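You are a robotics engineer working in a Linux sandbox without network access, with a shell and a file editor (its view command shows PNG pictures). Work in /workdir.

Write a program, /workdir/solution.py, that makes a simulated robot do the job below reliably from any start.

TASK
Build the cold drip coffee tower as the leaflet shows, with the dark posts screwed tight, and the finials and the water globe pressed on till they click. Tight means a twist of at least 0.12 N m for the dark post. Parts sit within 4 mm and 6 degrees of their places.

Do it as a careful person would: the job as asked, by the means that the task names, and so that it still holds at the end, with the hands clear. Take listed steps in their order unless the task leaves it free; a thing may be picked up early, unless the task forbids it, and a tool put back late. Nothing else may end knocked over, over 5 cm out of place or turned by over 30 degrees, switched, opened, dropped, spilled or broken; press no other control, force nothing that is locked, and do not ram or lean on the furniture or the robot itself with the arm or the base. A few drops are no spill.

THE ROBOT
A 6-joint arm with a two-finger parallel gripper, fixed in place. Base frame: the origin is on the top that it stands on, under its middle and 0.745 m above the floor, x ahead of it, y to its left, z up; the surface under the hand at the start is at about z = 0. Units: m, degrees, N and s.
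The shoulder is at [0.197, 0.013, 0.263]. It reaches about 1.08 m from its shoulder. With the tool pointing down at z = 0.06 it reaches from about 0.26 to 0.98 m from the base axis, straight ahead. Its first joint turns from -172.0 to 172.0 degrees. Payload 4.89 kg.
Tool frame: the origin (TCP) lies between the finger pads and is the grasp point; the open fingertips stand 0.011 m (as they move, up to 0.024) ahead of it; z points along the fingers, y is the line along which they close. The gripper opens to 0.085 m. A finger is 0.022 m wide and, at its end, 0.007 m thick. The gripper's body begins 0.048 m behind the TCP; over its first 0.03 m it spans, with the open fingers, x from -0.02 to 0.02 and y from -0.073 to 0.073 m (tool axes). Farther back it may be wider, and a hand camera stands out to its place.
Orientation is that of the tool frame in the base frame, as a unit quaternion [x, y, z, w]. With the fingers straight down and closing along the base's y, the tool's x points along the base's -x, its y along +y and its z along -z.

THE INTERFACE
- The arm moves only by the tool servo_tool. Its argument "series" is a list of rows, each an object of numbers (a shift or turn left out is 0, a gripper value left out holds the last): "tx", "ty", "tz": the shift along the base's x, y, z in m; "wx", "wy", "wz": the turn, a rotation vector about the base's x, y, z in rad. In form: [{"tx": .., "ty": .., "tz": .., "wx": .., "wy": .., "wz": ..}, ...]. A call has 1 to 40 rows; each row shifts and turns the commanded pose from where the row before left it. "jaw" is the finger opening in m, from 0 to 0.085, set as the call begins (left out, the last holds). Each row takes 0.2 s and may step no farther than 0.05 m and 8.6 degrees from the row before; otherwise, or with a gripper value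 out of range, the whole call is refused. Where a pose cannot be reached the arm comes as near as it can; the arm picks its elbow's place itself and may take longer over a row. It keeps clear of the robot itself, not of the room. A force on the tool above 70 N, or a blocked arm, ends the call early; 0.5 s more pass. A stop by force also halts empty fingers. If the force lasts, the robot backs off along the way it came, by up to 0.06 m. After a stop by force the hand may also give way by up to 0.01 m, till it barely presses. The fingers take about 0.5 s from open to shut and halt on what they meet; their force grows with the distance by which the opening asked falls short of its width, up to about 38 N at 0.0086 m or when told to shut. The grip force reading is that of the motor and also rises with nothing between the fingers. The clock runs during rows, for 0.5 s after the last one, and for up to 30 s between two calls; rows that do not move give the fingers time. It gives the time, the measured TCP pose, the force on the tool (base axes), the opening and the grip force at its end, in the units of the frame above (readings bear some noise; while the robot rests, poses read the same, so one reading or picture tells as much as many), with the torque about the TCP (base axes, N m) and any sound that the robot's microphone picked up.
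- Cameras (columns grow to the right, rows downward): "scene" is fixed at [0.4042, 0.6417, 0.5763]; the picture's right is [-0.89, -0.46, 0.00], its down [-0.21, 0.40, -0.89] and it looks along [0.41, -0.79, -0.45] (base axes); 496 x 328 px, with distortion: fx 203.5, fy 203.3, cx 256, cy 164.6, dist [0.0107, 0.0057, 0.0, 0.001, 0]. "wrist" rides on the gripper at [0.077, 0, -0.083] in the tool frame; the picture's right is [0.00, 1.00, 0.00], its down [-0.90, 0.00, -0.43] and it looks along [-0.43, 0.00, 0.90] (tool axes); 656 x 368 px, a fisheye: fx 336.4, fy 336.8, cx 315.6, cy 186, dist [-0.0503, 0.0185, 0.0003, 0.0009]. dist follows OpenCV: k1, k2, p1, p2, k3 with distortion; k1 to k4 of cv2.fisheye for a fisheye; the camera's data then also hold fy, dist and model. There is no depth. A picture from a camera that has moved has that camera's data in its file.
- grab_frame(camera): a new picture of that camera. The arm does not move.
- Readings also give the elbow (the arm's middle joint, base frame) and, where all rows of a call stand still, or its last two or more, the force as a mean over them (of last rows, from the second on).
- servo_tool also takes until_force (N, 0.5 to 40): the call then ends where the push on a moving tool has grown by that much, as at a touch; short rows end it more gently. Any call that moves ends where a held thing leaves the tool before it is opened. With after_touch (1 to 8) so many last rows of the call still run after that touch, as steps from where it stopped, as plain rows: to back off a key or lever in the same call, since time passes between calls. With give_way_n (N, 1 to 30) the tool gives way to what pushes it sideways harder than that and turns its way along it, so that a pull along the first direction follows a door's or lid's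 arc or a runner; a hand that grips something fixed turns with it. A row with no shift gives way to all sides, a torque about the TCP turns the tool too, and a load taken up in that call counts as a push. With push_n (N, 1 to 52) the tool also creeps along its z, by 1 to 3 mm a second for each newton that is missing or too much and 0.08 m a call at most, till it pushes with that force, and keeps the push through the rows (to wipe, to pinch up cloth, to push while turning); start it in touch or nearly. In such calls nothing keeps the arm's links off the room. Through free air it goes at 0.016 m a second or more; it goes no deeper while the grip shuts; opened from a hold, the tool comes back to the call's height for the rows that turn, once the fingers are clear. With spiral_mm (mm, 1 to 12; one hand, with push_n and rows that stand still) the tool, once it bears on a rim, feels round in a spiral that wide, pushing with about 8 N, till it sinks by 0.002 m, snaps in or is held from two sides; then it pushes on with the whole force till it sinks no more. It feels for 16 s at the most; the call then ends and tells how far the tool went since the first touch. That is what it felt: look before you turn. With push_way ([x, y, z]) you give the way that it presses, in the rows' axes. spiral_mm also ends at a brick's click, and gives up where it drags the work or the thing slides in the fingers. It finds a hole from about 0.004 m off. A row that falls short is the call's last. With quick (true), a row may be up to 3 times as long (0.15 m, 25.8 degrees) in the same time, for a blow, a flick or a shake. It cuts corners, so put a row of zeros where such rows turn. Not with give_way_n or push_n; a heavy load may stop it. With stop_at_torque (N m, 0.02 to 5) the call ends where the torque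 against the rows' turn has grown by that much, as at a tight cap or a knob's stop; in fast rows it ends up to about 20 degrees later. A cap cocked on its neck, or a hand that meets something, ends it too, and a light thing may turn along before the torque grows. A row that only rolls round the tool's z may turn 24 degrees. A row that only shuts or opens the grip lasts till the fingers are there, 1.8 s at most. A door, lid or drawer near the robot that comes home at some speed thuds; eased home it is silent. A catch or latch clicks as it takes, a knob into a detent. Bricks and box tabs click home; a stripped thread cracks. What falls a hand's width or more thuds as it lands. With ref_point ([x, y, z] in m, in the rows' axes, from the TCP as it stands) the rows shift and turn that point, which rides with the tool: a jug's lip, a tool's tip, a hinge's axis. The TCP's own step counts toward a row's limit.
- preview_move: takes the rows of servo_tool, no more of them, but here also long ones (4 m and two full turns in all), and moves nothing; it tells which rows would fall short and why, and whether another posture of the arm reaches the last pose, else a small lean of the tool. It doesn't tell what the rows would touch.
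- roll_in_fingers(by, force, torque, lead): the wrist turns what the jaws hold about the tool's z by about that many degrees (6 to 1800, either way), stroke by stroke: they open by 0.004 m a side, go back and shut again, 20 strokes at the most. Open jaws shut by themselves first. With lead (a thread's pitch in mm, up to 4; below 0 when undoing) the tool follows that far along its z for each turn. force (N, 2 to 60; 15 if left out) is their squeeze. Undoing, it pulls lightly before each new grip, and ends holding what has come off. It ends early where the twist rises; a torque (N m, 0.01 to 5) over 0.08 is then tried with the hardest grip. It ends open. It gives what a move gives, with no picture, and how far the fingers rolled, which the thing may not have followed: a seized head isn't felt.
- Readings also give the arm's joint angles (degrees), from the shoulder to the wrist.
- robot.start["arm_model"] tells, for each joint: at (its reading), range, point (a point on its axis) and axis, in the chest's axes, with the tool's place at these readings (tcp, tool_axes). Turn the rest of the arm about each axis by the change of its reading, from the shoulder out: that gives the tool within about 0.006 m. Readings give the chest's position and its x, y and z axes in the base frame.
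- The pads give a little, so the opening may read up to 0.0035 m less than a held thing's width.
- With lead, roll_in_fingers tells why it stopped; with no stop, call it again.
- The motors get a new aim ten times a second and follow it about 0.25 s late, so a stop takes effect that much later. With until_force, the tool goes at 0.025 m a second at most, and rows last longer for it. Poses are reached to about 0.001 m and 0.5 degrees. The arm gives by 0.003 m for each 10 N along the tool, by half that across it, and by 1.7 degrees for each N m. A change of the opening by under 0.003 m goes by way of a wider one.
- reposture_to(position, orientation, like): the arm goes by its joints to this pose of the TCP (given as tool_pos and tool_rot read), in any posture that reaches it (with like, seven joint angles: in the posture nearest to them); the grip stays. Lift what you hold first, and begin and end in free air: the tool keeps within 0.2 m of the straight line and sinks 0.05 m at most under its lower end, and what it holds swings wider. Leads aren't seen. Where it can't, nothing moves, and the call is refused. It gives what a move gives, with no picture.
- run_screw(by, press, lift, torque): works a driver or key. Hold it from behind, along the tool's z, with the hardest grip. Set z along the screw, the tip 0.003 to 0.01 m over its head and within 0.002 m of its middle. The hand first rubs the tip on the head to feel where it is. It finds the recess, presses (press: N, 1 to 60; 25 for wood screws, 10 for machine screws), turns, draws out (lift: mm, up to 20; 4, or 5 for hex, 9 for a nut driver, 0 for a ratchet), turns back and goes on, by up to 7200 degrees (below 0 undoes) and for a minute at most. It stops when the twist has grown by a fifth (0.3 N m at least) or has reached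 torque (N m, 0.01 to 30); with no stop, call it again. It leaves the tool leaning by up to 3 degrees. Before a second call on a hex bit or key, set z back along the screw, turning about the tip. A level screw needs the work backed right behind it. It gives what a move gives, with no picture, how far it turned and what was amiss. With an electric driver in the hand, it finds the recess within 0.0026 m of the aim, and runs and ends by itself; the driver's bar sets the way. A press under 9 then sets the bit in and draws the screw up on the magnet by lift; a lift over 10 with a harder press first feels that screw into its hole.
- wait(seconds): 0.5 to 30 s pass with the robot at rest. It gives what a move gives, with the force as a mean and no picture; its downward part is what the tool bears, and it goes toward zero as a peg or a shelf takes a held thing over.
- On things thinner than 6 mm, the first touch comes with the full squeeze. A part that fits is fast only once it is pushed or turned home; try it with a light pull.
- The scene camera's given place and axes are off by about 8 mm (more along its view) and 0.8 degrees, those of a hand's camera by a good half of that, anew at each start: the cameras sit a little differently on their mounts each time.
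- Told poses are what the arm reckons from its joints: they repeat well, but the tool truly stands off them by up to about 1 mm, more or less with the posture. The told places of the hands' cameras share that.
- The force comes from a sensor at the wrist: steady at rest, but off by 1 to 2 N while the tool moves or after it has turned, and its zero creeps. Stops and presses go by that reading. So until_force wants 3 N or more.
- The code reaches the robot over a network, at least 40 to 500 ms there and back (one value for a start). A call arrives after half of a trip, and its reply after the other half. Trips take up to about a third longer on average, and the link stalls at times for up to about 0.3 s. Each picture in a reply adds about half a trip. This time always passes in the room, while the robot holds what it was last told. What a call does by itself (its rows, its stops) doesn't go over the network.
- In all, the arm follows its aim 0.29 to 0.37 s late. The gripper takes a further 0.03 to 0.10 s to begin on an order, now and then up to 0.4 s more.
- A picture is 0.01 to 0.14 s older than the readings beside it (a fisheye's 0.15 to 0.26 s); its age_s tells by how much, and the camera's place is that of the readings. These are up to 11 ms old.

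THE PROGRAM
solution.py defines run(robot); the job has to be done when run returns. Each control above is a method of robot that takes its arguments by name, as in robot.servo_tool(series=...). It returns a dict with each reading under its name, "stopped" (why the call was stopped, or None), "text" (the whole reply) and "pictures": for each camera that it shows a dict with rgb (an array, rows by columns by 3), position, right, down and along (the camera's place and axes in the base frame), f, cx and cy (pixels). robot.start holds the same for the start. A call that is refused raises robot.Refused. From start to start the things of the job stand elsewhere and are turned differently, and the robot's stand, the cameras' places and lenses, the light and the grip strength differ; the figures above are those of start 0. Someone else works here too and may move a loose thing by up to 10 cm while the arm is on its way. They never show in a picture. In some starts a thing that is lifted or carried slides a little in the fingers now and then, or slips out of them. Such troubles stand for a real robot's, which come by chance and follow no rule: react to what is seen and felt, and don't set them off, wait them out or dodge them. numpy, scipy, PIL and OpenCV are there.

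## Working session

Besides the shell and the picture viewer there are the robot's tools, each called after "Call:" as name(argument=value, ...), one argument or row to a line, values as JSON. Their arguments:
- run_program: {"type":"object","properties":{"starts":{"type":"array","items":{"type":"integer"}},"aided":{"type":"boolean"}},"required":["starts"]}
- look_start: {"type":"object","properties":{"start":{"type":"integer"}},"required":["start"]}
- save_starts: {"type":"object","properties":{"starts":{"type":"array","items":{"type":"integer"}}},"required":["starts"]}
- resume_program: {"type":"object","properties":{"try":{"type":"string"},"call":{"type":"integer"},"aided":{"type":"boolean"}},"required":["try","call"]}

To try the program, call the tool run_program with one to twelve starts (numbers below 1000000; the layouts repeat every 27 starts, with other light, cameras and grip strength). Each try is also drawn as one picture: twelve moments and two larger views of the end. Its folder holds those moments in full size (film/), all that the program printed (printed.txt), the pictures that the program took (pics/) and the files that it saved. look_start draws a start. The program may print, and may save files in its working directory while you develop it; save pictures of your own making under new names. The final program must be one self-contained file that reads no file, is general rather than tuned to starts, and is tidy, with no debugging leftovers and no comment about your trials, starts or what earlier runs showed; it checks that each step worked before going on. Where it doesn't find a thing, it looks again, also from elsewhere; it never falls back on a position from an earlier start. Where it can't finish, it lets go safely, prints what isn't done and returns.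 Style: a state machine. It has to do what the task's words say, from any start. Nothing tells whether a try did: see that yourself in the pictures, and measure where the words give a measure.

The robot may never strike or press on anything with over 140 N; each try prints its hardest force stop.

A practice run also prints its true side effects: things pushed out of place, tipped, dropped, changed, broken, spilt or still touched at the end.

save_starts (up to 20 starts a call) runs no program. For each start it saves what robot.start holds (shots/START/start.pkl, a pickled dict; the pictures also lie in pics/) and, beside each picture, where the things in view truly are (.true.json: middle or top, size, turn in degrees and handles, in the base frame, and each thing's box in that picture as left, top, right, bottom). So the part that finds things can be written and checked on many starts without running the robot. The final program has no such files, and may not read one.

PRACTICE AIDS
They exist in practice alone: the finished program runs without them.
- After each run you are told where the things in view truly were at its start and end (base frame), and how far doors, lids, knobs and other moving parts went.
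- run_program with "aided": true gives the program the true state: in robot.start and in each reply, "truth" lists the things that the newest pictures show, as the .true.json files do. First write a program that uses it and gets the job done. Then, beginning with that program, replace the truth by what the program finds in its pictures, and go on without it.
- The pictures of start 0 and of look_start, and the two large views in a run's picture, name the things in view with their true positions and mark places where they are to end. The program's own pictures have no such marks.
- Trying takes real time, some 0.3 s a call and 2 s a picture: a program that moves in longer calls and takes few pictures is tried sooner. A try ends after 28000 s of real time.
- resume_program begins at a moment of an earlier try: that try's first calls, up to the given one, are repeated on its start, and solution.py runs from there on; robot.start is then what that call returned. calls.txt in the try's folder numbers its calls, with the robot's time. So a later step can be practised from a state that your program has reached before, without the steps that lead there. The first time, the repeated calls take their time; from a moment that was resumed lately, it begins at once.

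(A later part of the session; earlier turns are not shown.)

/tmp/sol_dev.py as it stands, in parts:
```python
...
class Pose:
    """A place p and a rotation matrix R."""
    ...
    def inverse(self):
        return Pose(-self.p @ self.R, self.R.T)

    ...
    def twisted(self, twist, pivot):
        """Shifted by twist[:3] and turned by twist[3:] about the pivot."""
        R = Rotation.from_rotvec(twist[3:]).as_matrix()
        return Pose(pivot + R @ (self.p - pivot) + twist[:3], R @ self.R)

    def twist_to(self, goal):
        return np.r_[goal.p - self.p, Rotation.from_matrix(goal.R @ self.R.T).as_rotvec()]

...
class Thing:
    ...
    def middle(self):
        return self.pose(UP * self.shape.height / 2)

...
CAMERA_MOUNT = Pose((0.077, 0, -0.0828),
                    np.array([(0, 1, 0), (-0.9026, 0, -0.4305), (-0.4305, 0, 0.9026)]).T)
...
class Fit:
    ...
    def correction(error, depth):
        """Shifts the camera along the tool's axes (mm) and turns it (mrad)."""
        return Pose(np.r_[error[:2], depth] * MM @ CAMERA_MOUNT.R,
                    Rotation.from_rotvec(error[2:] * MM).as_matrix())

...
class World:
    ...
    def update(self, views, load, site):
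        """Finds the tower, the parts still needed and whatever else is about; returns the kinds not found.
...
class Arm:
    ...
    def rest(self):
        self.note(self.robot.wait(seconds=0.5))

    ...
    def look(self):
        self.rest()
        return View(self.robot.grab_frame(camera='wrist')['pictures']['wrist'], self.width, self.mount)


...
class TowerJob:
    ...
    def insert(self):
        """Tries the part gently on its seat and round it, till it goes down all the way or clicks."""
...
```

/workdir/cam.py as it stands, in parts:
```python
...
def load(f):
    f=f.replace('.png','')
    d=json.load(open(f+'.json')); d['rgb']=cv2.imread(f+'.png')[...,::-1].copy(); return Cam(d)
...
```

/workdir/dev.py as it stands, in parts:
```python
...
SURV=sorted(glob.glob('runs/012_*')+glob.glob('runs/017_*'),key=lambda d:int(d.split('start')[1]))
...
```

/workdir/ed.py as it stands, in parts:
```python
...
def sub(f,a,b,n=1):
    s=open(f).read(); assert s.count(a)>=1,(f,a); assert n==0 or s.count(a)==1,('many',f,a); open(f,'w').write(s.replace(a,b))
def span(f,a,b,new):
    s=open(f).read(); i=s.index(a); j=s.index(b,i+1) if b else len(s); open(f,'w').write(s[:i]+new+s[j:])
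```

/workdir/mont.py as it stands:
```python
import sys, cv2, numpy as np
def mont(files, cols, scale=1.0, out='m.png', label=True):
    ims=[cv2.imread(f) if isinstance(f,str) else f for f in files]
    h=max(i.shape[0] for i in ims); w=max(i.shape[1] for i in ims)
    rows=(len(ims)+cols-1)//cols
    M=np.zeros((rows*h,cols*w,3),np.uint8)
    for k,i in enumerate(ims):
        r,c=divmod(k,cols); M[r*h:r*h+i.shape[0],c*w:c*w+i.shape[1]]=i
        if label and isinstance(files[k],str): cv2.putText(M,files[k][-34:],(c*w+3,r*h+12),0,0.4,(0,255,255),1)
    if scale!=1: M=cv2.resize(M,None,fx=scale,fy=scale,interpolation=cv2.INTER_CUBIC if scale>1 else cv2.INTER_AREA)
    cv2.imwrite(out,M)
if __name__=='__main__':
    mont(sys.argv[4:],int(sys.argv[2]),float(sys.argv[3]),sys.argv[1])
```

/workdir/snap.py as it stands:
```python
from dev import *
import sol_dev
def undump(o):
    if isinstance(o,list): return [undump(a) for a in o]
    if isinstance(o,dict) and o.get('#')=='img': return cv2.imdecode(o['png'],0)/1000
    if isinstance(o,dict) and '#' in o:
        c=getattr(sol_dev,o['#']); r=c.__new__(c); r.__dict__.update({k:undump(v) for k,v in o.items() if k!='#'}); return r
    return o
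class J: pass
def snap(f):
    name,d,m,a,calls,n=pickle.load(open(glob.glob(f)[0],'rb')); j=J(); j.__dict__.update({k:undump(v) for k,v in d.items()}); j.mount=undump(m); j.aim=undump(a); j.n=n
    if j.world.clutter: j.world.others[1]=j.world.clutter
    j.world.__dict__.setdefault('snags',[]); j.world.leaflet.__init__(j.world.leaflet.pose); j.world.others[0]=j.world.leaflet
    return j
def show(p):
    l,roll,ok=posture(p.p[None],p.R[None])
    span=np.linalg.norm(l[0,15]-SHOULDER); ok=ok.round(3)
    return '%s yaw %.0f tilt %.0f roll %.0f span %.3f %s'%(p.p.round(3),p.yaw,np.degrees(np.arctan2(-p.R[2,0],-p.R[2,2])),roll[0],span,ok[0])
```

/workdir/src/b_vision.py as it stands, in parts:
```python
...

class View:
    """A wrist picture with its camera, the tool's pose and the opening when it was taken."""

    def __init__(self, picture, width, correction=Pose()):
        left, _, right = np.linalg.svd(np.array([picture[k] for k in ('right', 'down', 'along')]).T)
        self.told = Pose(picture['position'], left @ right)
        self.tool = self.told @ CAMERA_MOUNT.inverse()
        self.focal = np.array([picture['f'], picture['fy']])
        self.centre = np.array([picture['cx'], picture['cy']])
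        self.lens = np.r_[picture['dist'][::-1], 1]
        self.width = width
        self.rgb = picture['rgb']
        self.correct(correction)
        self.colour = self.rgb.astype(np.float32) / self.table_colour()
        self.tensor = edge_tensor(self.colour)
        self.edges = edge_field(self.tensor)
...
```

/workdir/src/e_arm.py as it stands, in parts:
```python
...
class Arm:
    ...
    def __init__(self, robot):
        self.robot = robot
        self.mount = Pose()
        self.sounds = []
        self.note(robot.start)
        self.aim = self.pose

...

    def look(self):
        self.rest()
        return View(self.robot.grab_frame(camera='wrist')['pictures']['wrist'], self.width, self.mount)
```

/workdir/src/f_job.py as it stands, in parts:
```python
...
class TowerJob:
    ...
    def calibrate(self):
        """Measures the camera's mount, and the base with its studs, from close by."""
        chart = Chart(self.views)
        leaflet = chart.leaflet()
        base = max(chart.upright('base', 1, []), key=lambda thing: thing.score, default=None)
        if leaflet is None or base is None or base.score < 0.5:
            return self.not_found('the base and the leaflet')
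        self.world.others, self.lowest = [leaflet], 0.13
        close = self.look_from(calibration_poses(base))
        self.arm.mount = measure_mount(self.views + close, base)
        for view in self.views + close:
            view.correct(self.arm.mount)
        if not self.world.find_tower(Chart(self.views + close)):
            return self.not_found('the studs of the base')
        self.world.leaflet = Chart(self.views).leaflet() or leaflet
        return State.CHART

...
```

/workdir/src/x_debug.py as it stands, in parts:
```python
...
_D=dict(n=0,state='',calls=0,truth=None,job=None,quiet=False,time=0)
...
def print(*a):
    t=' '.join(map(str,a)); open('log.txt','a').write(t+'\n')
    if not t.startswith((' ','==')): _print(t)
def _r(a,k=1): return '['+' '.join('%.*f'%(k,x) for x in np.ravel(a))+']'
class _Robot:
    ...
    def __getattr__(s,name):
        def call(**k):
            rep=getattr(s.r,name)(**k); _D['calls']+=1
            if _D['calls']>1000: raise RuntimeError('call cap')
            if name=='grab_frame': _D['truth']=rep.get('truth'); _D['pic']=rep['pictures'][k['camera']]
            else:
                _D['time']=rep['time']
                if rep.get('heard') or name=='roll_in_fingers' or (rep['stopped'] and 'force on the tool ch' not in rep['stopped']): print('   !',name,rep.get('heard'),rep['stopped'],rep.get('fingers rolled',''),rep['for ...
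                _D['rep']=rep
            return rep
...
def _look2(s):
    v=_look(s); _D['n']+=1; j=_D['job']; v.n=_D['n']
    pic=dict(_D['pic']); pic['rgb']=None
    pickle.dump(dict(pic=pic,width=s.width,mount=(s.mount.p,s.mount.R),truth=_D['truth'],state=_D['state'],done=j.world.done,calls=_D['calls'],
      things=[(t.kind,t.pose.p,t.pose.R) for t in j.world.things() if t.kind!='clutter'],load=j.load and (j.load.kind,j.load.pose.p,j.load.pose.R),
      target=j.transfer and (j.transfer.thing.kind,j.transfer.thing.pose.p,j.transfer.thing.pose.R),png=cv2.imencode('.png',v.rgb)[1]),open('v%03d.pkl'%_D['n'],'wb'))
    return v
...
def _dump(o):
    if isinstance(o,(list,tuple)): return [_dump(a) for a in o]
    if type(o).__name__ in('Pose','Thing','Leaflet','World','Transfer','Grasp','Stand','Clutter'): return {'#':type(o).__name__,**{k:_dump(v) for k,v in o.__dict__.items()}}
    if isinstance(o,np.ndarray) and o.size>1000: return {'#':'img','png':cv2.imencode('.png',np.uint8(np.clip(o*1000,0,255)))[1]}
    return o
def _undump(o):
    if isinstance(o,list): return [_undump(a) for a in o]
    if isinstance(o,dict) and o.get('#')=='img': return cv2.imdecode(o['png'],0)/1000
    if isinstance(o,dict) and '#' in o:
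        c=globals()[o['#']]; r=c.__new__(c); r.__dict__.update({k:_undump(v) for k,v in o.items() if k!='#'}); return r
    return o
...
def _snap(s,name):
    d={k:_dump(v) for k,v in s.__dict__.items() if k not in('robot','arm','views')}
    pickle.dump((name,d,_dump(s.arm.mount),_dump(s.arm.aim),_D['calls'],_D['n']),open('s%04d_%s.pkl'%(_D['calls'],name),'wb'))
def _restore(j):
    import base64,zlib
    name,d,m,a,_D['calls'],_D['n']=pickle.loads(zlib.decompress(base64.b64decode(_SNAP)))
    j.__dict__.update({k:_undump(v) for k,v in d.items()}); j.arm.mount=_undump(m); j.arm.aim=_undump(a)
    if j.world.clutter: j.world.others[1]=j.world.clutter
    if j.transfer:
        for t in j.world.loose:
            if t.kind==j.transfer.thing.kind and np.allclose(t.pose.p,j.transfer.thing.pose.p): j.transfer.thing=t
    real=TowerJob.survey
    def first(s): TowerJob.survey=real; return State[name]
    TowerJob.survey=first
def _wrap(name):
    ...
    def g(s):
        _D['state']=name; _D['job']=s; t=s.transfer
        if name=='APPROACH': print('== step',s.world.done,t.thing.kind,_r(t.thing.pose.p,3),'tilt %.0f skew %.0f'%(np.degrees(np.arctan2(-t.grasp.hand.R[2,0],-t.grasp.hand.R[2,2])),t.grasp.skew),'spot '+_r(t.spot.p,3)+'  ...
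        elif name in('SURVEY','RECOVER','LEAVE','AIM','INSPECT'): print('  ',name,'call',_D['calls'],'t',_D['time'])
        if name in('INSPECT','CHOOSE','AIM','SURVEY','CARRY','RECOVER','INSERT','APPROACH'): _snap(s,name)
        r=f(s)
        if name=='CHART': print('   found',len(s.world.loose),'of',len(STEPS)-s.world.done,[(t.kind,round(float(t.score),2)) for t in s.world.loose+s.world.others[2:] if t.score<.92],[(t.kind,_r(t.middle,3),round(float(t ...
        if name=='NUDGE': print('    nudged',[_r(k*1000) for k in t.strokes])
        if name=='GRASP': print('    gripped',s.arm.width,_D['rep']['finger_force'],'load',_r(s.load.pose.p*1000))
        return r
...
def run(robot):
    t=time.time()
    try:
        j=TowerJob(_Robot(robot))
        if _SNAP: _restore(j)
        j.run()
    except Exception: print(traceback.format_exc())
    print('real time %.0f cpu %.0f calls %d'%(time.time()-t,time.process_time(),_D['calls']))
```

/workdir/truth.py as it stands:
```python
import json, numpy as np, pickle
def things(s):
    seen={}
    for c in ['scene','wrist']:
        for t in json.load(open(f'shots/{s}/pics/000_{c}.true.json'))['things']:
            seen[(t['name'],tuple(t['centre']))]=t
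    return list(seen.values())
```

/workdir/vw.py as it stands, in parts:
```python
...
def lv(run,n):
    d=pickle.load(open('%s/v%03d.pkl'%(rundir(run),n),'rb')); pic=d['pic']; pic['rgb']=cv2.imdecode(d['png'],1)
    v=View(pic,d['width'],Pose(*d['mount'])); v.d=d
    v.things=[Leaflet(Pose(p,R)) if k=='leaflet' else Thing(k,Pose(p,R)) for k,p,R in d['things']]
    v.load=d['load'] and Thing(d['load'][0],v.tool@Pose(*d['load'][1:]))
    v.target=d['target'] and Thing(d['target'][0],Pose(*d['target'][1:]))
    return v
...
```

View /workdir/pics/m1.png

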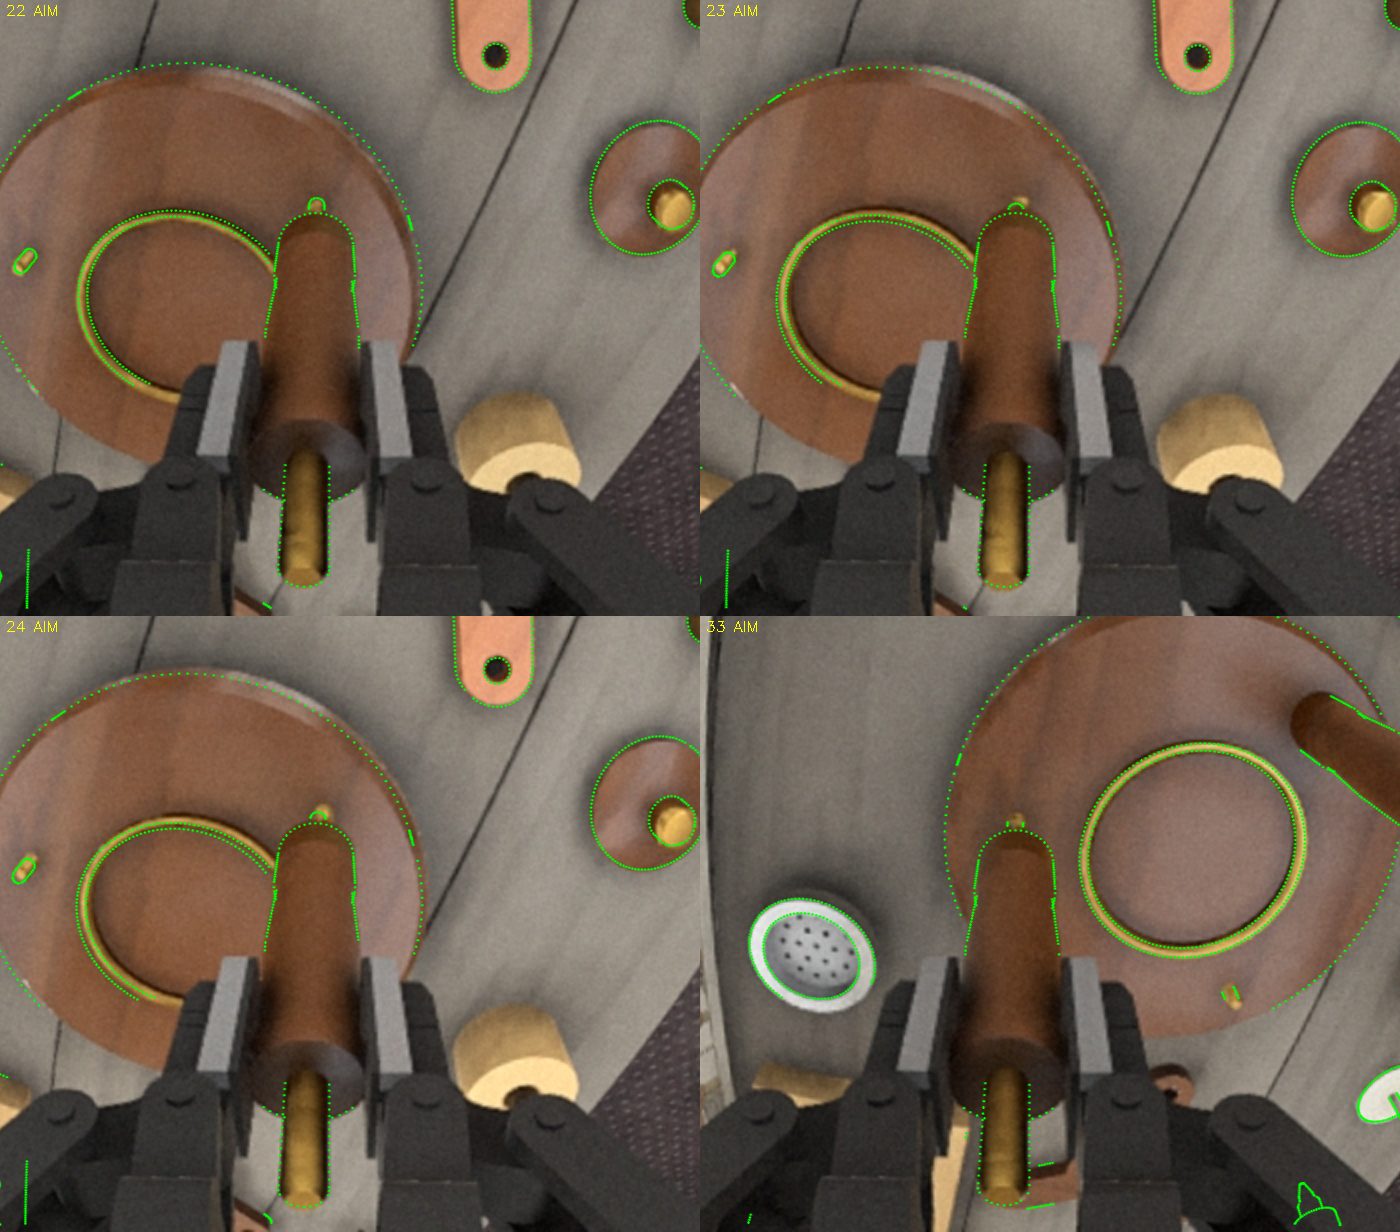

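```bash
cd /workdir; cat > t38.py <<'E'
from dev import *
import re
for s in sorted(int(d.split('/')[1]) for d in glob.glob('shots/*')):
    d=pickle.load(open(f'shots/{s}/start.pkl','rb')); p=d['pictures']['wrist']
    tool=Pose(d['tool_pos'],Rotation.from_quat(d['tool_rot']).as_matrix())
    cam=Pose(p['position'],np.array([p[k] for k in('right','down','along')]).T)
    m=tool.inverse()@cam
    print(s,((m.p-CAMERA_MOUNT.p)*1000).round(1),np.degrees(CAMERA_MOUNT.twist_to(Pose(m.p,m.R))[3:]).round(2),p['rgb'].shape,round(p['f']),p.get('model'))
for f in sorted(glob.glob('runs/02[1-6]_start*/log.txt')):
    t=open(f).read(); m=re.search(r'dark post \[.*?gripped \S+ \S+ load (\[.*?\])',t,re.S); k=re.search(r'mount (\[.*?\])',t)
    print(f,m and m[1],k and k[1])
E
python t38.py
```

```text
0 [0.4 0.  0.4] [ 0.01 -0.08 -0.05] (368, 656, 3) 336 fisheye
1 [ 0.1 -0.2  0.1] [-0.14  0.17  0.  ] (368, 656, 3) 336 fisheye
2 [0.1 0.5 0.5] [0.1  0.09 0.02] (368, 656, 3) 336 fisheye
3 [-0.5  0.6  0.7] [0.1  0.08 0.02] (368, 656, 3) 336 fisheye
4 [ 0.2 -0.7  0.3] [ 0.   -0.03  0.02] (368, 656, 3) 336 fisheye
5 [-0.5  0.2  0.5] [-0.12  0.04 -0.06] (368, 656, 3) 336 fisheye
6 [ 0.4 -0.3  0.4] [-0.08 -0.06  0.03] (368, 656, 3) 336 fisheye
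7 [-0.1 -0.4  0.4] [ 0.05 -0.08  0.02] (368, 656, 3) 336 fisheye
8 [0.  0.6 0.7] [-0.02  0.03  0.07] (368, 656, 3) 336 fisheye
9 [-0.4 -0.   0.5] [-0.04 -0.16  0.07] (368, 656, 3) 336 fisheye
10 [0.  0.5 0.4] [ 0.04  0.06 -0.06] (368, 656, 3) 336 fisheye
11 [ 0.1 -0.6  0.4] [-0.05 -0.05 -0.05] (368, 656, 3) 336 fisheye
12 [ 0.  -0.1  0.3] [-0.02 -0.07  0.14] (368, 656, 3) 336 fisheye
13 [-0.1  0.5  0.4] [ 0.16  0.15 -0.03] (368, 656, 3) 336 fisheye
14 [-0.3 -0.7  0.4] [0.02 0.09 0.04] (368, 656, 3) 336 fisheye
15 [-0.1  0.7  0.5] [-0.    0.01 -0.03] (368, 656, 3) 336 fisheye
16 [-0.1  0.7  0.5] [ 0.05 -0.01  0.04] (368, 656, 3) 336 fisheye
17 [-0.1 -0.5  0.4] [-0.01 -0.02  0.03] (368, 656, 3) 336 fisheye
18 [-0.2  0.3  0.5] [ 0.09 -0.05  0.02] (368, 656, 3) 336 fisheye
19 [-0.8 -0.6  0.3] [ 0.02  0.01 -0.02] (368, 656, 3) 336 fisheye
20 [0.4 0.  0.2] [0.01 0.09 0.04] (368, 656, 3) 336 fisheye
21 [0.  0.5 0.4] [-0.03 -0.03 -0.02] (368, 656, 3) 336 fisheye
22 [ 0.  -0.4  0.3] [-0.04  0.07  0.1 ] (368, 656, 3) 336 fisheye
23 [-0.3 -0.3  3. ] [-0.08 -0.02 -0.07] (368, 656, 3) 336 fisheye
24 [ 0.1 -0.2  0.4] [-0.08  0.04  0.07] (368, 656, 3) 336 fisheye
25 [-0.5 -0.4  0.2] [ 0.01  0.14 -0.02] (368, 656, 3) 336 fisheye
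26 [ 0.2 -0.3  0.7] [ 0.03  0.01 -0.07] (368, 656, 3) 336 fisheye
27 [1.  0.3 1.1] [-0.01 -0.02  0.05] (368, 656, 3) 336 fisheye
28 [-0.7  0.   0.3] [0.02 0.02 0.09] (368, 656, 3) 336 fisheye
54 [-0.   0.4  0.6] [ 0.02  0.09 -0.05] (368, 656, 3) 336 fisheye
runs/021_start10/log.txt [0.5 0.2 87.9] [2.9 -0.9 4.4]
runs/021_start12/log.txt [0.2 0.1 89.1] [-1.2 -7.3 5.4]
runs/021_start13/log.txt [-0.5 0.8 87.9] [2.2 5.0 -0.2]
runs/021_start14/log.txt [0.0 0.3 88.1] [-1.5 1.9 3.2]
runs/021_start15/log.txt [0.4 0.7 88.5] [-1.8 -1.0 8.7]
runs/021_start16/log.txt [0.2 0.3 88.3] [-5.4 -0.7 -2.9]
runs/021_start2/log.txt [-0.1 0.6 87.8] [-5.9 3.3 -6.6]
runs/021_start3/log.txt [-0.1 0.3 87.6] [1.4 -0.5 0.8]
runs/021_start4/log.txt [0.6 0.7 88.2] [5.2 3.7 7.0]
runs/021_start6/log.txt [0.0 0.2 88.5] [-4.0 -0.5 0.1]
runs/021_start7/log.txt [1.4 0.8 87.9] [6.3 0.6 -6.9]
runs/021_start9/log.txt [1.4 1.4 88.6] [1.5 -3.2 7.4]
runs/022_start12/log.txt [-0.1 0.9 88.1] [-0.8 -7.3 5.3]
runs/022_start15/log.txt [0.6 0.8 88.0] [-1.8 -1.0 9.0]
runs/022_start17/log.txt None [2.5 -2.4 -10.6]
runs/022_start18/log.txt [0.2 0.8 87.8] [0.1 -2.9 3.5]
runs/022_start19/log.txt [1.4 0.4 87.8] [-2.4 4.9 6.0]
runs/022_start20/log.txt [-1.2 0.6 88.2] [1.0 1.3 0.1]
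runs/022_start21/log.txt None [5.1 -1.7 -0.8]
runs/022_start4/log.txt [0.5 0.9 88.7] [5.1 3.6 7.1]
runs/023_start12/log.txt None None
runs/023_start19/log.txt None None
runs/023_start20/log.txt None None
runs/024_start12/log.txt [1.3 0.6 87.7] [-0.8 -7.2 5.3]
runs/024_start15/log.txt [1.0 0.9 88.2] [-1.5 -1.1 8.8]
runs/024_start17/log.txt [0.1 0.1 88.3] [2.0 -2.4 -11.1]
runs/024_start18/log.txt [0.9 1.5 87.3] [0.5 -2.8 3.6]
runs/024_start19/log.txt [0.8 0.4 87.9] [-2.3 4.9 6.2]
runs/024_start20/log.txt [-0.7 0.5 88.3] [0.8 1.3 -0.4]
runs/024_start22/log.txt [0.6 0.6 89.1] [-4.2 -3.0 2.7]
runs/024_start4/log.txt [1.5 0.6 88.4] [5.2 3.6 6.6]
runs/025_start19/log.txt None None
runs/026_start17/log.txt [-0.1 0.2 88.4] [2.2 -2.6 -11.1]
runs/026_start20/log.txt [-1.0 0.6 88.0] [0.8 0.9 -0.9]
runs/026_start21/log.txt [-1.0 0.5 88.6] [5.0 -1.8 -1.0]
runs/026_start23/log.txt [0.4 -0.3 86.2] [3.9 -2.2 -15.3]
runs/026_start24/log.txt [0.2 0.2 88.5] [0.1 -4.5 -8.1]
runs/026_start25/log.txt [-0.0 0.1 88.8] [-0.6 3.9 -7.1]
runs/026_start26/log.txt [-0.5 0.6 87.8] [-3.3 -0.7 -2.5]
runs/026_start4/log.txt [1.0 0.3 88.6] [5.0 3.5 6.9]
runs/026_start5/log.txt [1.3 0.2 88.3] [-6.8 5.2 3.4]
runs/026_start8/log.txt [0.1 0.1 88.3] [0.5 1.2 -9.0]
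```

Call:
save_starts(
  starts=[5000,5001,5002,5003,5004,5005,5006,5007,5008,5009,5010,5011,5012,5013,5014,5015,5016,5017,5018,5019],
)

```text
shots/5000: start.pkl, pics/000_scene.true.json, pics/000_wrist.true.json
shots/5001: start.pkl, pics/000_scene.true.json, pics/000_wrist.true.json
shots/5002: start.pkl, pics/000_scene.true.json, pics/000_wrist.true.json
shots/5003: start.pkl, pics/000_scene.true.json, pics/000_wrist.true.json
shots/5004: start.pkl, pics/000_scene.true.json, pics/000_wrist.true.json
shots/5005: start.pkl, pics/000_scene.true.json, pics/000_wrist.true.json
shots/5006: start.pkl, pics/000_scene.true.json, pics/000_wrist.true.json
shots/5007: start.pkl, pics/000_scene.true.json, pics/000_wrist.true.json
start 5008: the simulator could not run this start; take another
shots/5009: start.pkl, pics/000_scene.true.json, pics/000_wrist.true.json
shots/5010: start.pkl, pics/000_scene.true.json, pics/000_wrist.true.json
shots/5011: start.pkl, pics/000_scene.true.json, pics/000_wrist.true.json
shots/5012: start.pkl, pics/000_scene.true.json, pics/000_wrist.true.json
start 5013: the simulator could not run this start; take another
shots/5014: start.pkl, pics/000_scene.true.json, pics/000_wrist.true.json
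shots/5015: start.pkl, pics/000_scene.true.json, pics/000_wrist.true.json
shots/5016: start.pkl, pics/000_scene.true.json, pics/000_wrist.true.json
shots/5017: start.pkl, pics/000_scene.true.json, pics/000_wrist.true.json
shots/5018: start.pkl, pics/000_scene.true.json, pics/000_wrist.true.json
shots/5019: start.pkl, pics/000_scene.true.json, pics/000_wrist.true.json
```

```bash
cd /workdir
cat >> snap.py <<'E'
def relink(j):
    j.world.unsure=[next((t for t in j.world.loose if t.kind==u.kind and np.allclose(t.pose.p,u.pose.p)),u) for u in j.world.unsure]; return j
E
cat > t37.py <<'E'
from snap import *
from vw import lv
import resource,tracemalloc
j=relink(snap('runs/026_start23/s0383*'))
V=[lv('026_start23',n) for n in range(37,54)]
print('views',resource.getrusage(0).ru_maxrss/1e3,[t.kind for t in j.world.unsure])
t=time.process_time()
m=j.world.update(V,None,j.site); print(m,time.process_time()-t,resource.getrusage(0).ru_maxrss/1e3)
print([(t.kind,t.middle.round(3),round(t.pose.lean),round(t.score,2)) for t in j.world.loose if t.score!=1])
E
python t37.py; python - <<'E'
import pickle,glob
f=sorted(glob.glob('/workdir/runs/012_*/sv0.pkl'))[0]; d=pickle.load(open(f,'rb')); print(d.keys()); print({k:(list(v.keys()) if isinstance(v,dict) else None) for k,v in d.items()})
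E
grep -n "grab_frame" -A3 lib0.py lib1.py | head -40
```

```text
views 319.6 ['pale post']
[] 22.042278199 974.468
[('pale post', array([ 0.699, -0.406,  0.082]), 9, 1.22)]
dict_keys(['pic', 'truth', 'last'])
{'pic': ['position', 'right', 'down', 'along', 'f', 'cx', 'cy', 'fy', 'dist', 'model', 'age_s', 'rgb'], 'truth': None, 'last': ['stopped', 'text', 'time', 'tool_pos', 'tool_rot', 'force', 'mean force', 'wrist_torque', 'width', 'finger_force', 'joint angles', 'elbow', 'chest position', 'chest axes', 'truth']}
lib0.py:32:        s.upd(s.r.wait(seconds=0.5)); t=time.time(); rep=s.r.grab_frame(camera=cam); s.n+=1
lib0.py-33-        pic=rep['pictures'][cam]
lib0.py-34-        pickle.dump(dict(pic=pic,truth=rep.get('truth'),p=s.p,R=s.R),open(f'{name or "s%02d"%s.n}.pkl','wb'))
lib0.py-35-        return pic
--
lib1.py:32:        s.wait(); rep=s.r.grab_frame(camera=cam); s.n+=1
lib1.py-33-        pic=rep['pictures'][cam]
lib1.py-34-        pickle.dump(dict(pic=pic,truth=rep.get('truth'),last={k:v for k,v in s.last.items() if k!='pictures'}),open(f'{name or "s%02d"%s.n}.pkl','wb'))
lib1.py-35-        return pic
--
lib1.py:37:        print('TRUTH',[(t['centre'],t['yaw'],t['tilt']) for t in s.r.grab_frame(camera='scene')['truth'] if t['name']==name])
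```

```bash
cd /workdir; python t38.py | grep -E "^50"; python - <<'E'
from dev import *
for d in SURV[:5]:
    o=[]
    for n in('sv','cal'):
        for i in range(5):
            x=pickle.load(open(f'{d}/{n}{i}.pkl','rb')); p=x['pic']; l=x['last']
            tool=Pose(l['tool_pos'],Rotation.from_quat(l['tool_rot']).as_matrix())
            cam=Pose(p['position'],np.array([p[k] for k in('right','down','along')]).T); m=tool.inverse()@cam
            o.append(np.r_[(m.p-CAMERA_MOUNT.p)*1000,np.degrees(CAMERA_MOUNT.twist_to(m)[3:])])
    o=np.array(o); print(d,o.mean(0).round(2),o.std(0).round(2))
E
python - <<'E'
import sys; sys.path.insert(0,'/workdir')
import os; os.chdir('/workdir')
from truth import things
for t in things(8):
    if 'glass' in t['name']: print(t['centre'])
E
cat ed.py; cat t6.py
```

```text
5000 [0.2 0.4 0.8] [ 0.02  0.09 -0.03] (368, 656, 3) 336 fisheye
5001 [-0.3  0.3  0.5] [ 0.03  0.03 -0.04] (368, 656, 3) 336 fisheye
5002 [-0.6  0.1  0.5] [-0.01 -0.01 -0.03] (368, 656, 3) 336 fisheye
5003 [-0.  -0.5  0.5] [0.03 0.01 0.01] (368, 656, 3) 336 fisheye
5004 [-0.3  0.4  0.5] [0.02 0.12 0.08] (368, 656, 3) 336 fisheye
5005 [-0.6  0.4  0.6] [ 0.03  0.   -0.04] (368, 656, 3) 336 fisheye
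5006 [-0.1 -0.5  0.5] [ 0.19 -0.07 -0.01] (368, 656, 3) 336 fisheye
5007 [ 0.1 -0.4  0.6] [0.03 0.1  0.1 ] (368, 656, 3) 336 fisheye
5009 [-0.2 -0.3  0.2] [ 0.03 -0.04  0.03] (368, 656, 3) 336 fisheye
5010 [-0.4 -0.3  0.5] [-0.09  0.01  0.01] (368, 656, 3) 336 fisheye
5011 [0.4 0.  0.6] [-0.03  0.01 -0.06] (368, 656, 3) 336 fisheye
5012 [-0.9  0.4  0.6] [ 0.03 -0.11  0.04] (368, 656, 3) 336 fisheye
5014 [0.4 0.  0.1] [-0.06 -0.06 -0.03] (368, 656, 3) 336 fisheye
5015 [-0.7  0.1  0.5] [0.04 0.15 0.09] (368, 656, 3) 336 fisheye
5016 [-0.1  0.4  0.5] [ 0.09  0.11 -0.07] (368, 656, 3) 336 fisheye
5017 [ 0.2 -0.5  0.5] [ 0.02  0.06 -0.03] (368, 656, 3) 336 fisheye
5018 [-0.5  0.3  0. ] [-0.02  0.01 -0.11] (368, 656, 3) 336 fisheye
5019 [-0.7 -0.2  0.7] [ 0.   -0.01  0.07] (368, 656, 3) 336 fisheye
runs/017_start0 [-0.32 -0.37  0.61 -0.03  0.06 -0.03] [0.42 0.4  0.14 0.04 0.08 0.05]
runs/012_start1 [-0.32 -0.08  0.28  0.06  0.02  0.04] [0.34 0.28 0.13 0.12 0.06 0.04]
runs/017_start2 [-0.1  -0.31  0.41  0.02 -0.01 -0.  ] [0.32 0.42 0.13 0.05 0.07 0.02]
runs/017_start3 [ 0.27  0.08  0.56  0.04 -0.06 -0.07] [0.52 0.24 0.2  0.08 0.11 0.05]
runs/017_start4 [-0.49 -0.07  0.4  -0.01  0.02  0.02] [0.42 0.33 0.15 0.02 0.05 0.02]
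[0.455, 0.165, 0.035]
A,B,C,D,E,F,X=['/workdir/src/%s.py'%n for n in 'a_geometry b_vision c_finding d_planning e_arm f_job x_debug'.split()]
def sub(f,a,b,n=1):
    s=open(f).read(); assert s.count(a)>=1,(f,a); assert n==0 or s.count(a)==1,('many',f,a); open(f,'w').write(s.replace(a,b))
def span(f,a,b,new):
    s=open(f).read(); i=s.index(a); j=s.index(b,i+1) if b else len(s); open(f,'w').write(s[:i]+new+s[j:])
from dev import *
for d in SURV[int(sys.argv[1])::2]:
    V=survey(d,cal(d)); T=truths(V); t0=time.time(); w=World(); w.leaflet=Chart(V[:5]).leaflet(); w.find_tower(Chart(V))
    miss=w.update(V[:5],None,None)
    out=[]
    for c in w.loose:
        e,kk=min((np.linalg.norm((c.pose.p-p.p)[:2]),q) for q,p in T)
        if not(kk==c.kind and e<0.004): out.append('%s %.2f%s'%(c.kind,c.score,'?' if e>0.03 else '!%s%.0f'%(kk,e*1000)))
    print(d[9:],'missing',miss,'%.0fs'%(time.time()-t0),*out,flush=True)
    pickle.dump(w,open('pics/world%s.pkl'%d.split('start')[1],'wb'))
```

```bash
cd /workdir; python - <<'E'
from ed import *
sub(B,'''class View:
    """A wrist picture with its camera, the tool's pose and the opening when it was taken."""

    def __init__(self, picture, width, correction=Pose()):
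        left, _, right = np.linalg.svd(np.array([picture[k] for k in ('right', 'down', 'along')]).T)
        self.told = Pose(picture['position'], left @ right)
        self.tool = self.told @ CAMERA_MOUNT.inverse()
''','''def camera_pose(picture):
    left, _, right = np.linalg.svd(np.array([picture[axis] for axis in ('right', 'down', 'along')]).T)
    return Pose(picture['position'], left @ right)


class View:
    """A wrist picture with its camera, the tool's pose and the opening when it was taken."""

    def __init__(self, picture, width, correction=Pose(), mount=CAMERA_MOUNT):
        self.told = camera_pose(picture)
        self.tool = self.told @ mount.inverse()
''')
sub(E,'''        self.mount = Pose()
''','''        self.mounts = []
        self.correction = Pose()
''')
span(E,'    def look(self):',None,'''    def look(self):
        """A new view; the first ten also tell where the robot reckons the camera to sit on the tool."""
        self.rest()
        picture = self.robot.grab_frame(camera='wrist')['pictures']['wrist']
        self.mounts.append(CAMERA_MOUNT.twist_to(self.pose.inverse() @ camera_pose(picture)))
        mount = CAMERA_MOUNT.twisted(np.mean(self.mounts[:10], axis=0), CAMERA_MOUNT.p)
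        return View(picture, self.width, self.correction, mount)
''')
sub(F,'self.arm.mount','self.arm.correction',0)
sub(X,'s.mount.p,s.mount.R)','s.correction.p,s.correction.R),tool=(v.tool.p,v.tool.R)')
sub(X,'_dump(s.arm.mount)','_dump(s.arm.correction)')
sub(X,"if k not in('robot','arm','views')}","if k not in('robot','arm','views')}; d['_mounts']=s.arm.mounts[:10]")
sub(X,"j.arm.mount=_undump(m);","j.arm.correction=_undump(m); j.arm.mounts=list(getattr(j,'_mounts',[]));")
sub(X,"_r(s.arm.mount.p*1000))","_r(s.arm.correction.p*1000),_r(np.mean(s.arm.mounts[:10],0)[:3]*1000))")
sub(X,"print('real time %.0f cpu %.0f calls %d'%(time.time()-t,time.process_time(),_D['calls']))","import resource; print('real time %.0f cpu %.0f calls %d MB %d'%(time.time()-t,time.process_time(),_D['calls'],resource.getrusage(0).ru_maxrss/1e3))")
sub(X,"_D['calls']>1000","_D['calls']>1500")
sub('vw.py',"v=View(pic,d['width'],Pose(*d['mount'])); v.d=d","v=View(pic,d['width'],Pose(*d['mount']),Pose(*d['tool']).inverse()@camera_pose(pic) if 'tool' in d else CAMERA_MOUNT); v.d=d")
E
grep -n "glass" runs/026_start8/log.txt | head -5; sed -n '/call 221/,/call 239/p' runs/026_start8/log.txt | cut -c1-200; ls runs/026_start8/*.pkl | grep -E "SURVEY|INSPECT" | xargs -n1 basename | tr '\n' ' '
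```

```text
85:SET_DOWN: the glass is no longer where it was
89:   found 15 of 16 [] [('pale post', '[0.777 -0.398 0.082]', 0, 0, 1.2), ('pale post', '[0.728 -0.364 0.082]', 0, 0, 1.15), ('glass', '[0.454 0.167 0.035]', 0, 0, 1.11)] mount [0.5 1.2 -9.0]
92:   found 13 of 16 [] [('glass', '[0.454 0.167 0.035]', 180, -55, 1.09), ('pale post', '[0.728 -0.365 0.082]', 0, 0, 0.94)] mount [0.5 1.2 -9.0]
98:Not found: carafe, glass, pale post
103:   found 13 of 16 [] [('glass', '[0.455 0.167 0.035]', 0, 109, 1.28), ('carafe', '[0.300 -0.156 0.041]', 0, 0, 1.24)] mount [0.5 1.2 -9.0]
== step 2 dark post [0.850 -0.378 0.031] tilt 102 skew 0 spot [0.420 -0.065 0.011] lean 90 LYING 90 call 221 t 711.4
    fit v55 dark post x1 dof3 score 0.76 n176 d[0.1 0.2 0.0] r[0.0 0.0 -0.8] err[-0.3 0.3 -0.8]
    fit v55 dark post x1 dof3 score 0.76 n176 d[0.1 0.2 0.0] r[0.0 0.0 -0.8] err[-0.3 0.3 -0.8]
    feel 6 from [-0.5 0.3 64.5] to [-0.6 0.2 0.7] F [0.2, 0.0, 0.3] w 0.03
    fit v56 dark post x1 dof4 score 0.72 n147 d[-0.0 0.7 0.0] r[0.0 -0.2 -0.6] err[-0.3 0.7 -0.8]
    gripped 0.0224 43.0 load [53.7 0.2 13.3]
SET_DOWN: the glass is no longer where it was
   RECOVER call 238 t 758.1
   SURVEY call 239 t 760.5
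s0000_SURVEY.pkl s0122_SURVEY.pkl s0138_INSPECT.pkl s0150_INSPECT.pkl s0164_INSPECT.pkl s0177_INSPECT.pkl s0194_SURVEY.pkl s0209_INSPECT.pkl s0239_SURVEY.pkl s0255_INSPECT.pkl s0271_INSPECT.pkl s0284_INSPECT.pkl s0299_SURVEY.pkl s0314_INSPECT.pkl s0326_INSPECT.pkl s0340_INSPECT.pkl s0353_INSPECT.pkl s0367_SURVEY.pkl s0383_INSPECT.pkl s0397_INSPECT.pkl s0410_INSPECT.pkl s0487_SURVEY.pkl s0503_INSPECT.pkl s0515_INSPECT.pkl s0528_INSPECT.pkl s0557_SURVEY.pkl s0573_INSPECT.pkl s0673_SURVEY.pkl s0689_INSPECT.pkl s0914_SURVEY.pkl s0930_INSPECT.pkl 
```

```bash
cd /workdir; python vw.py 026_start8 57 58 62 63 64 65 66 67 z=1.05 c=2 mask && echo ok
```

```text
ok
```

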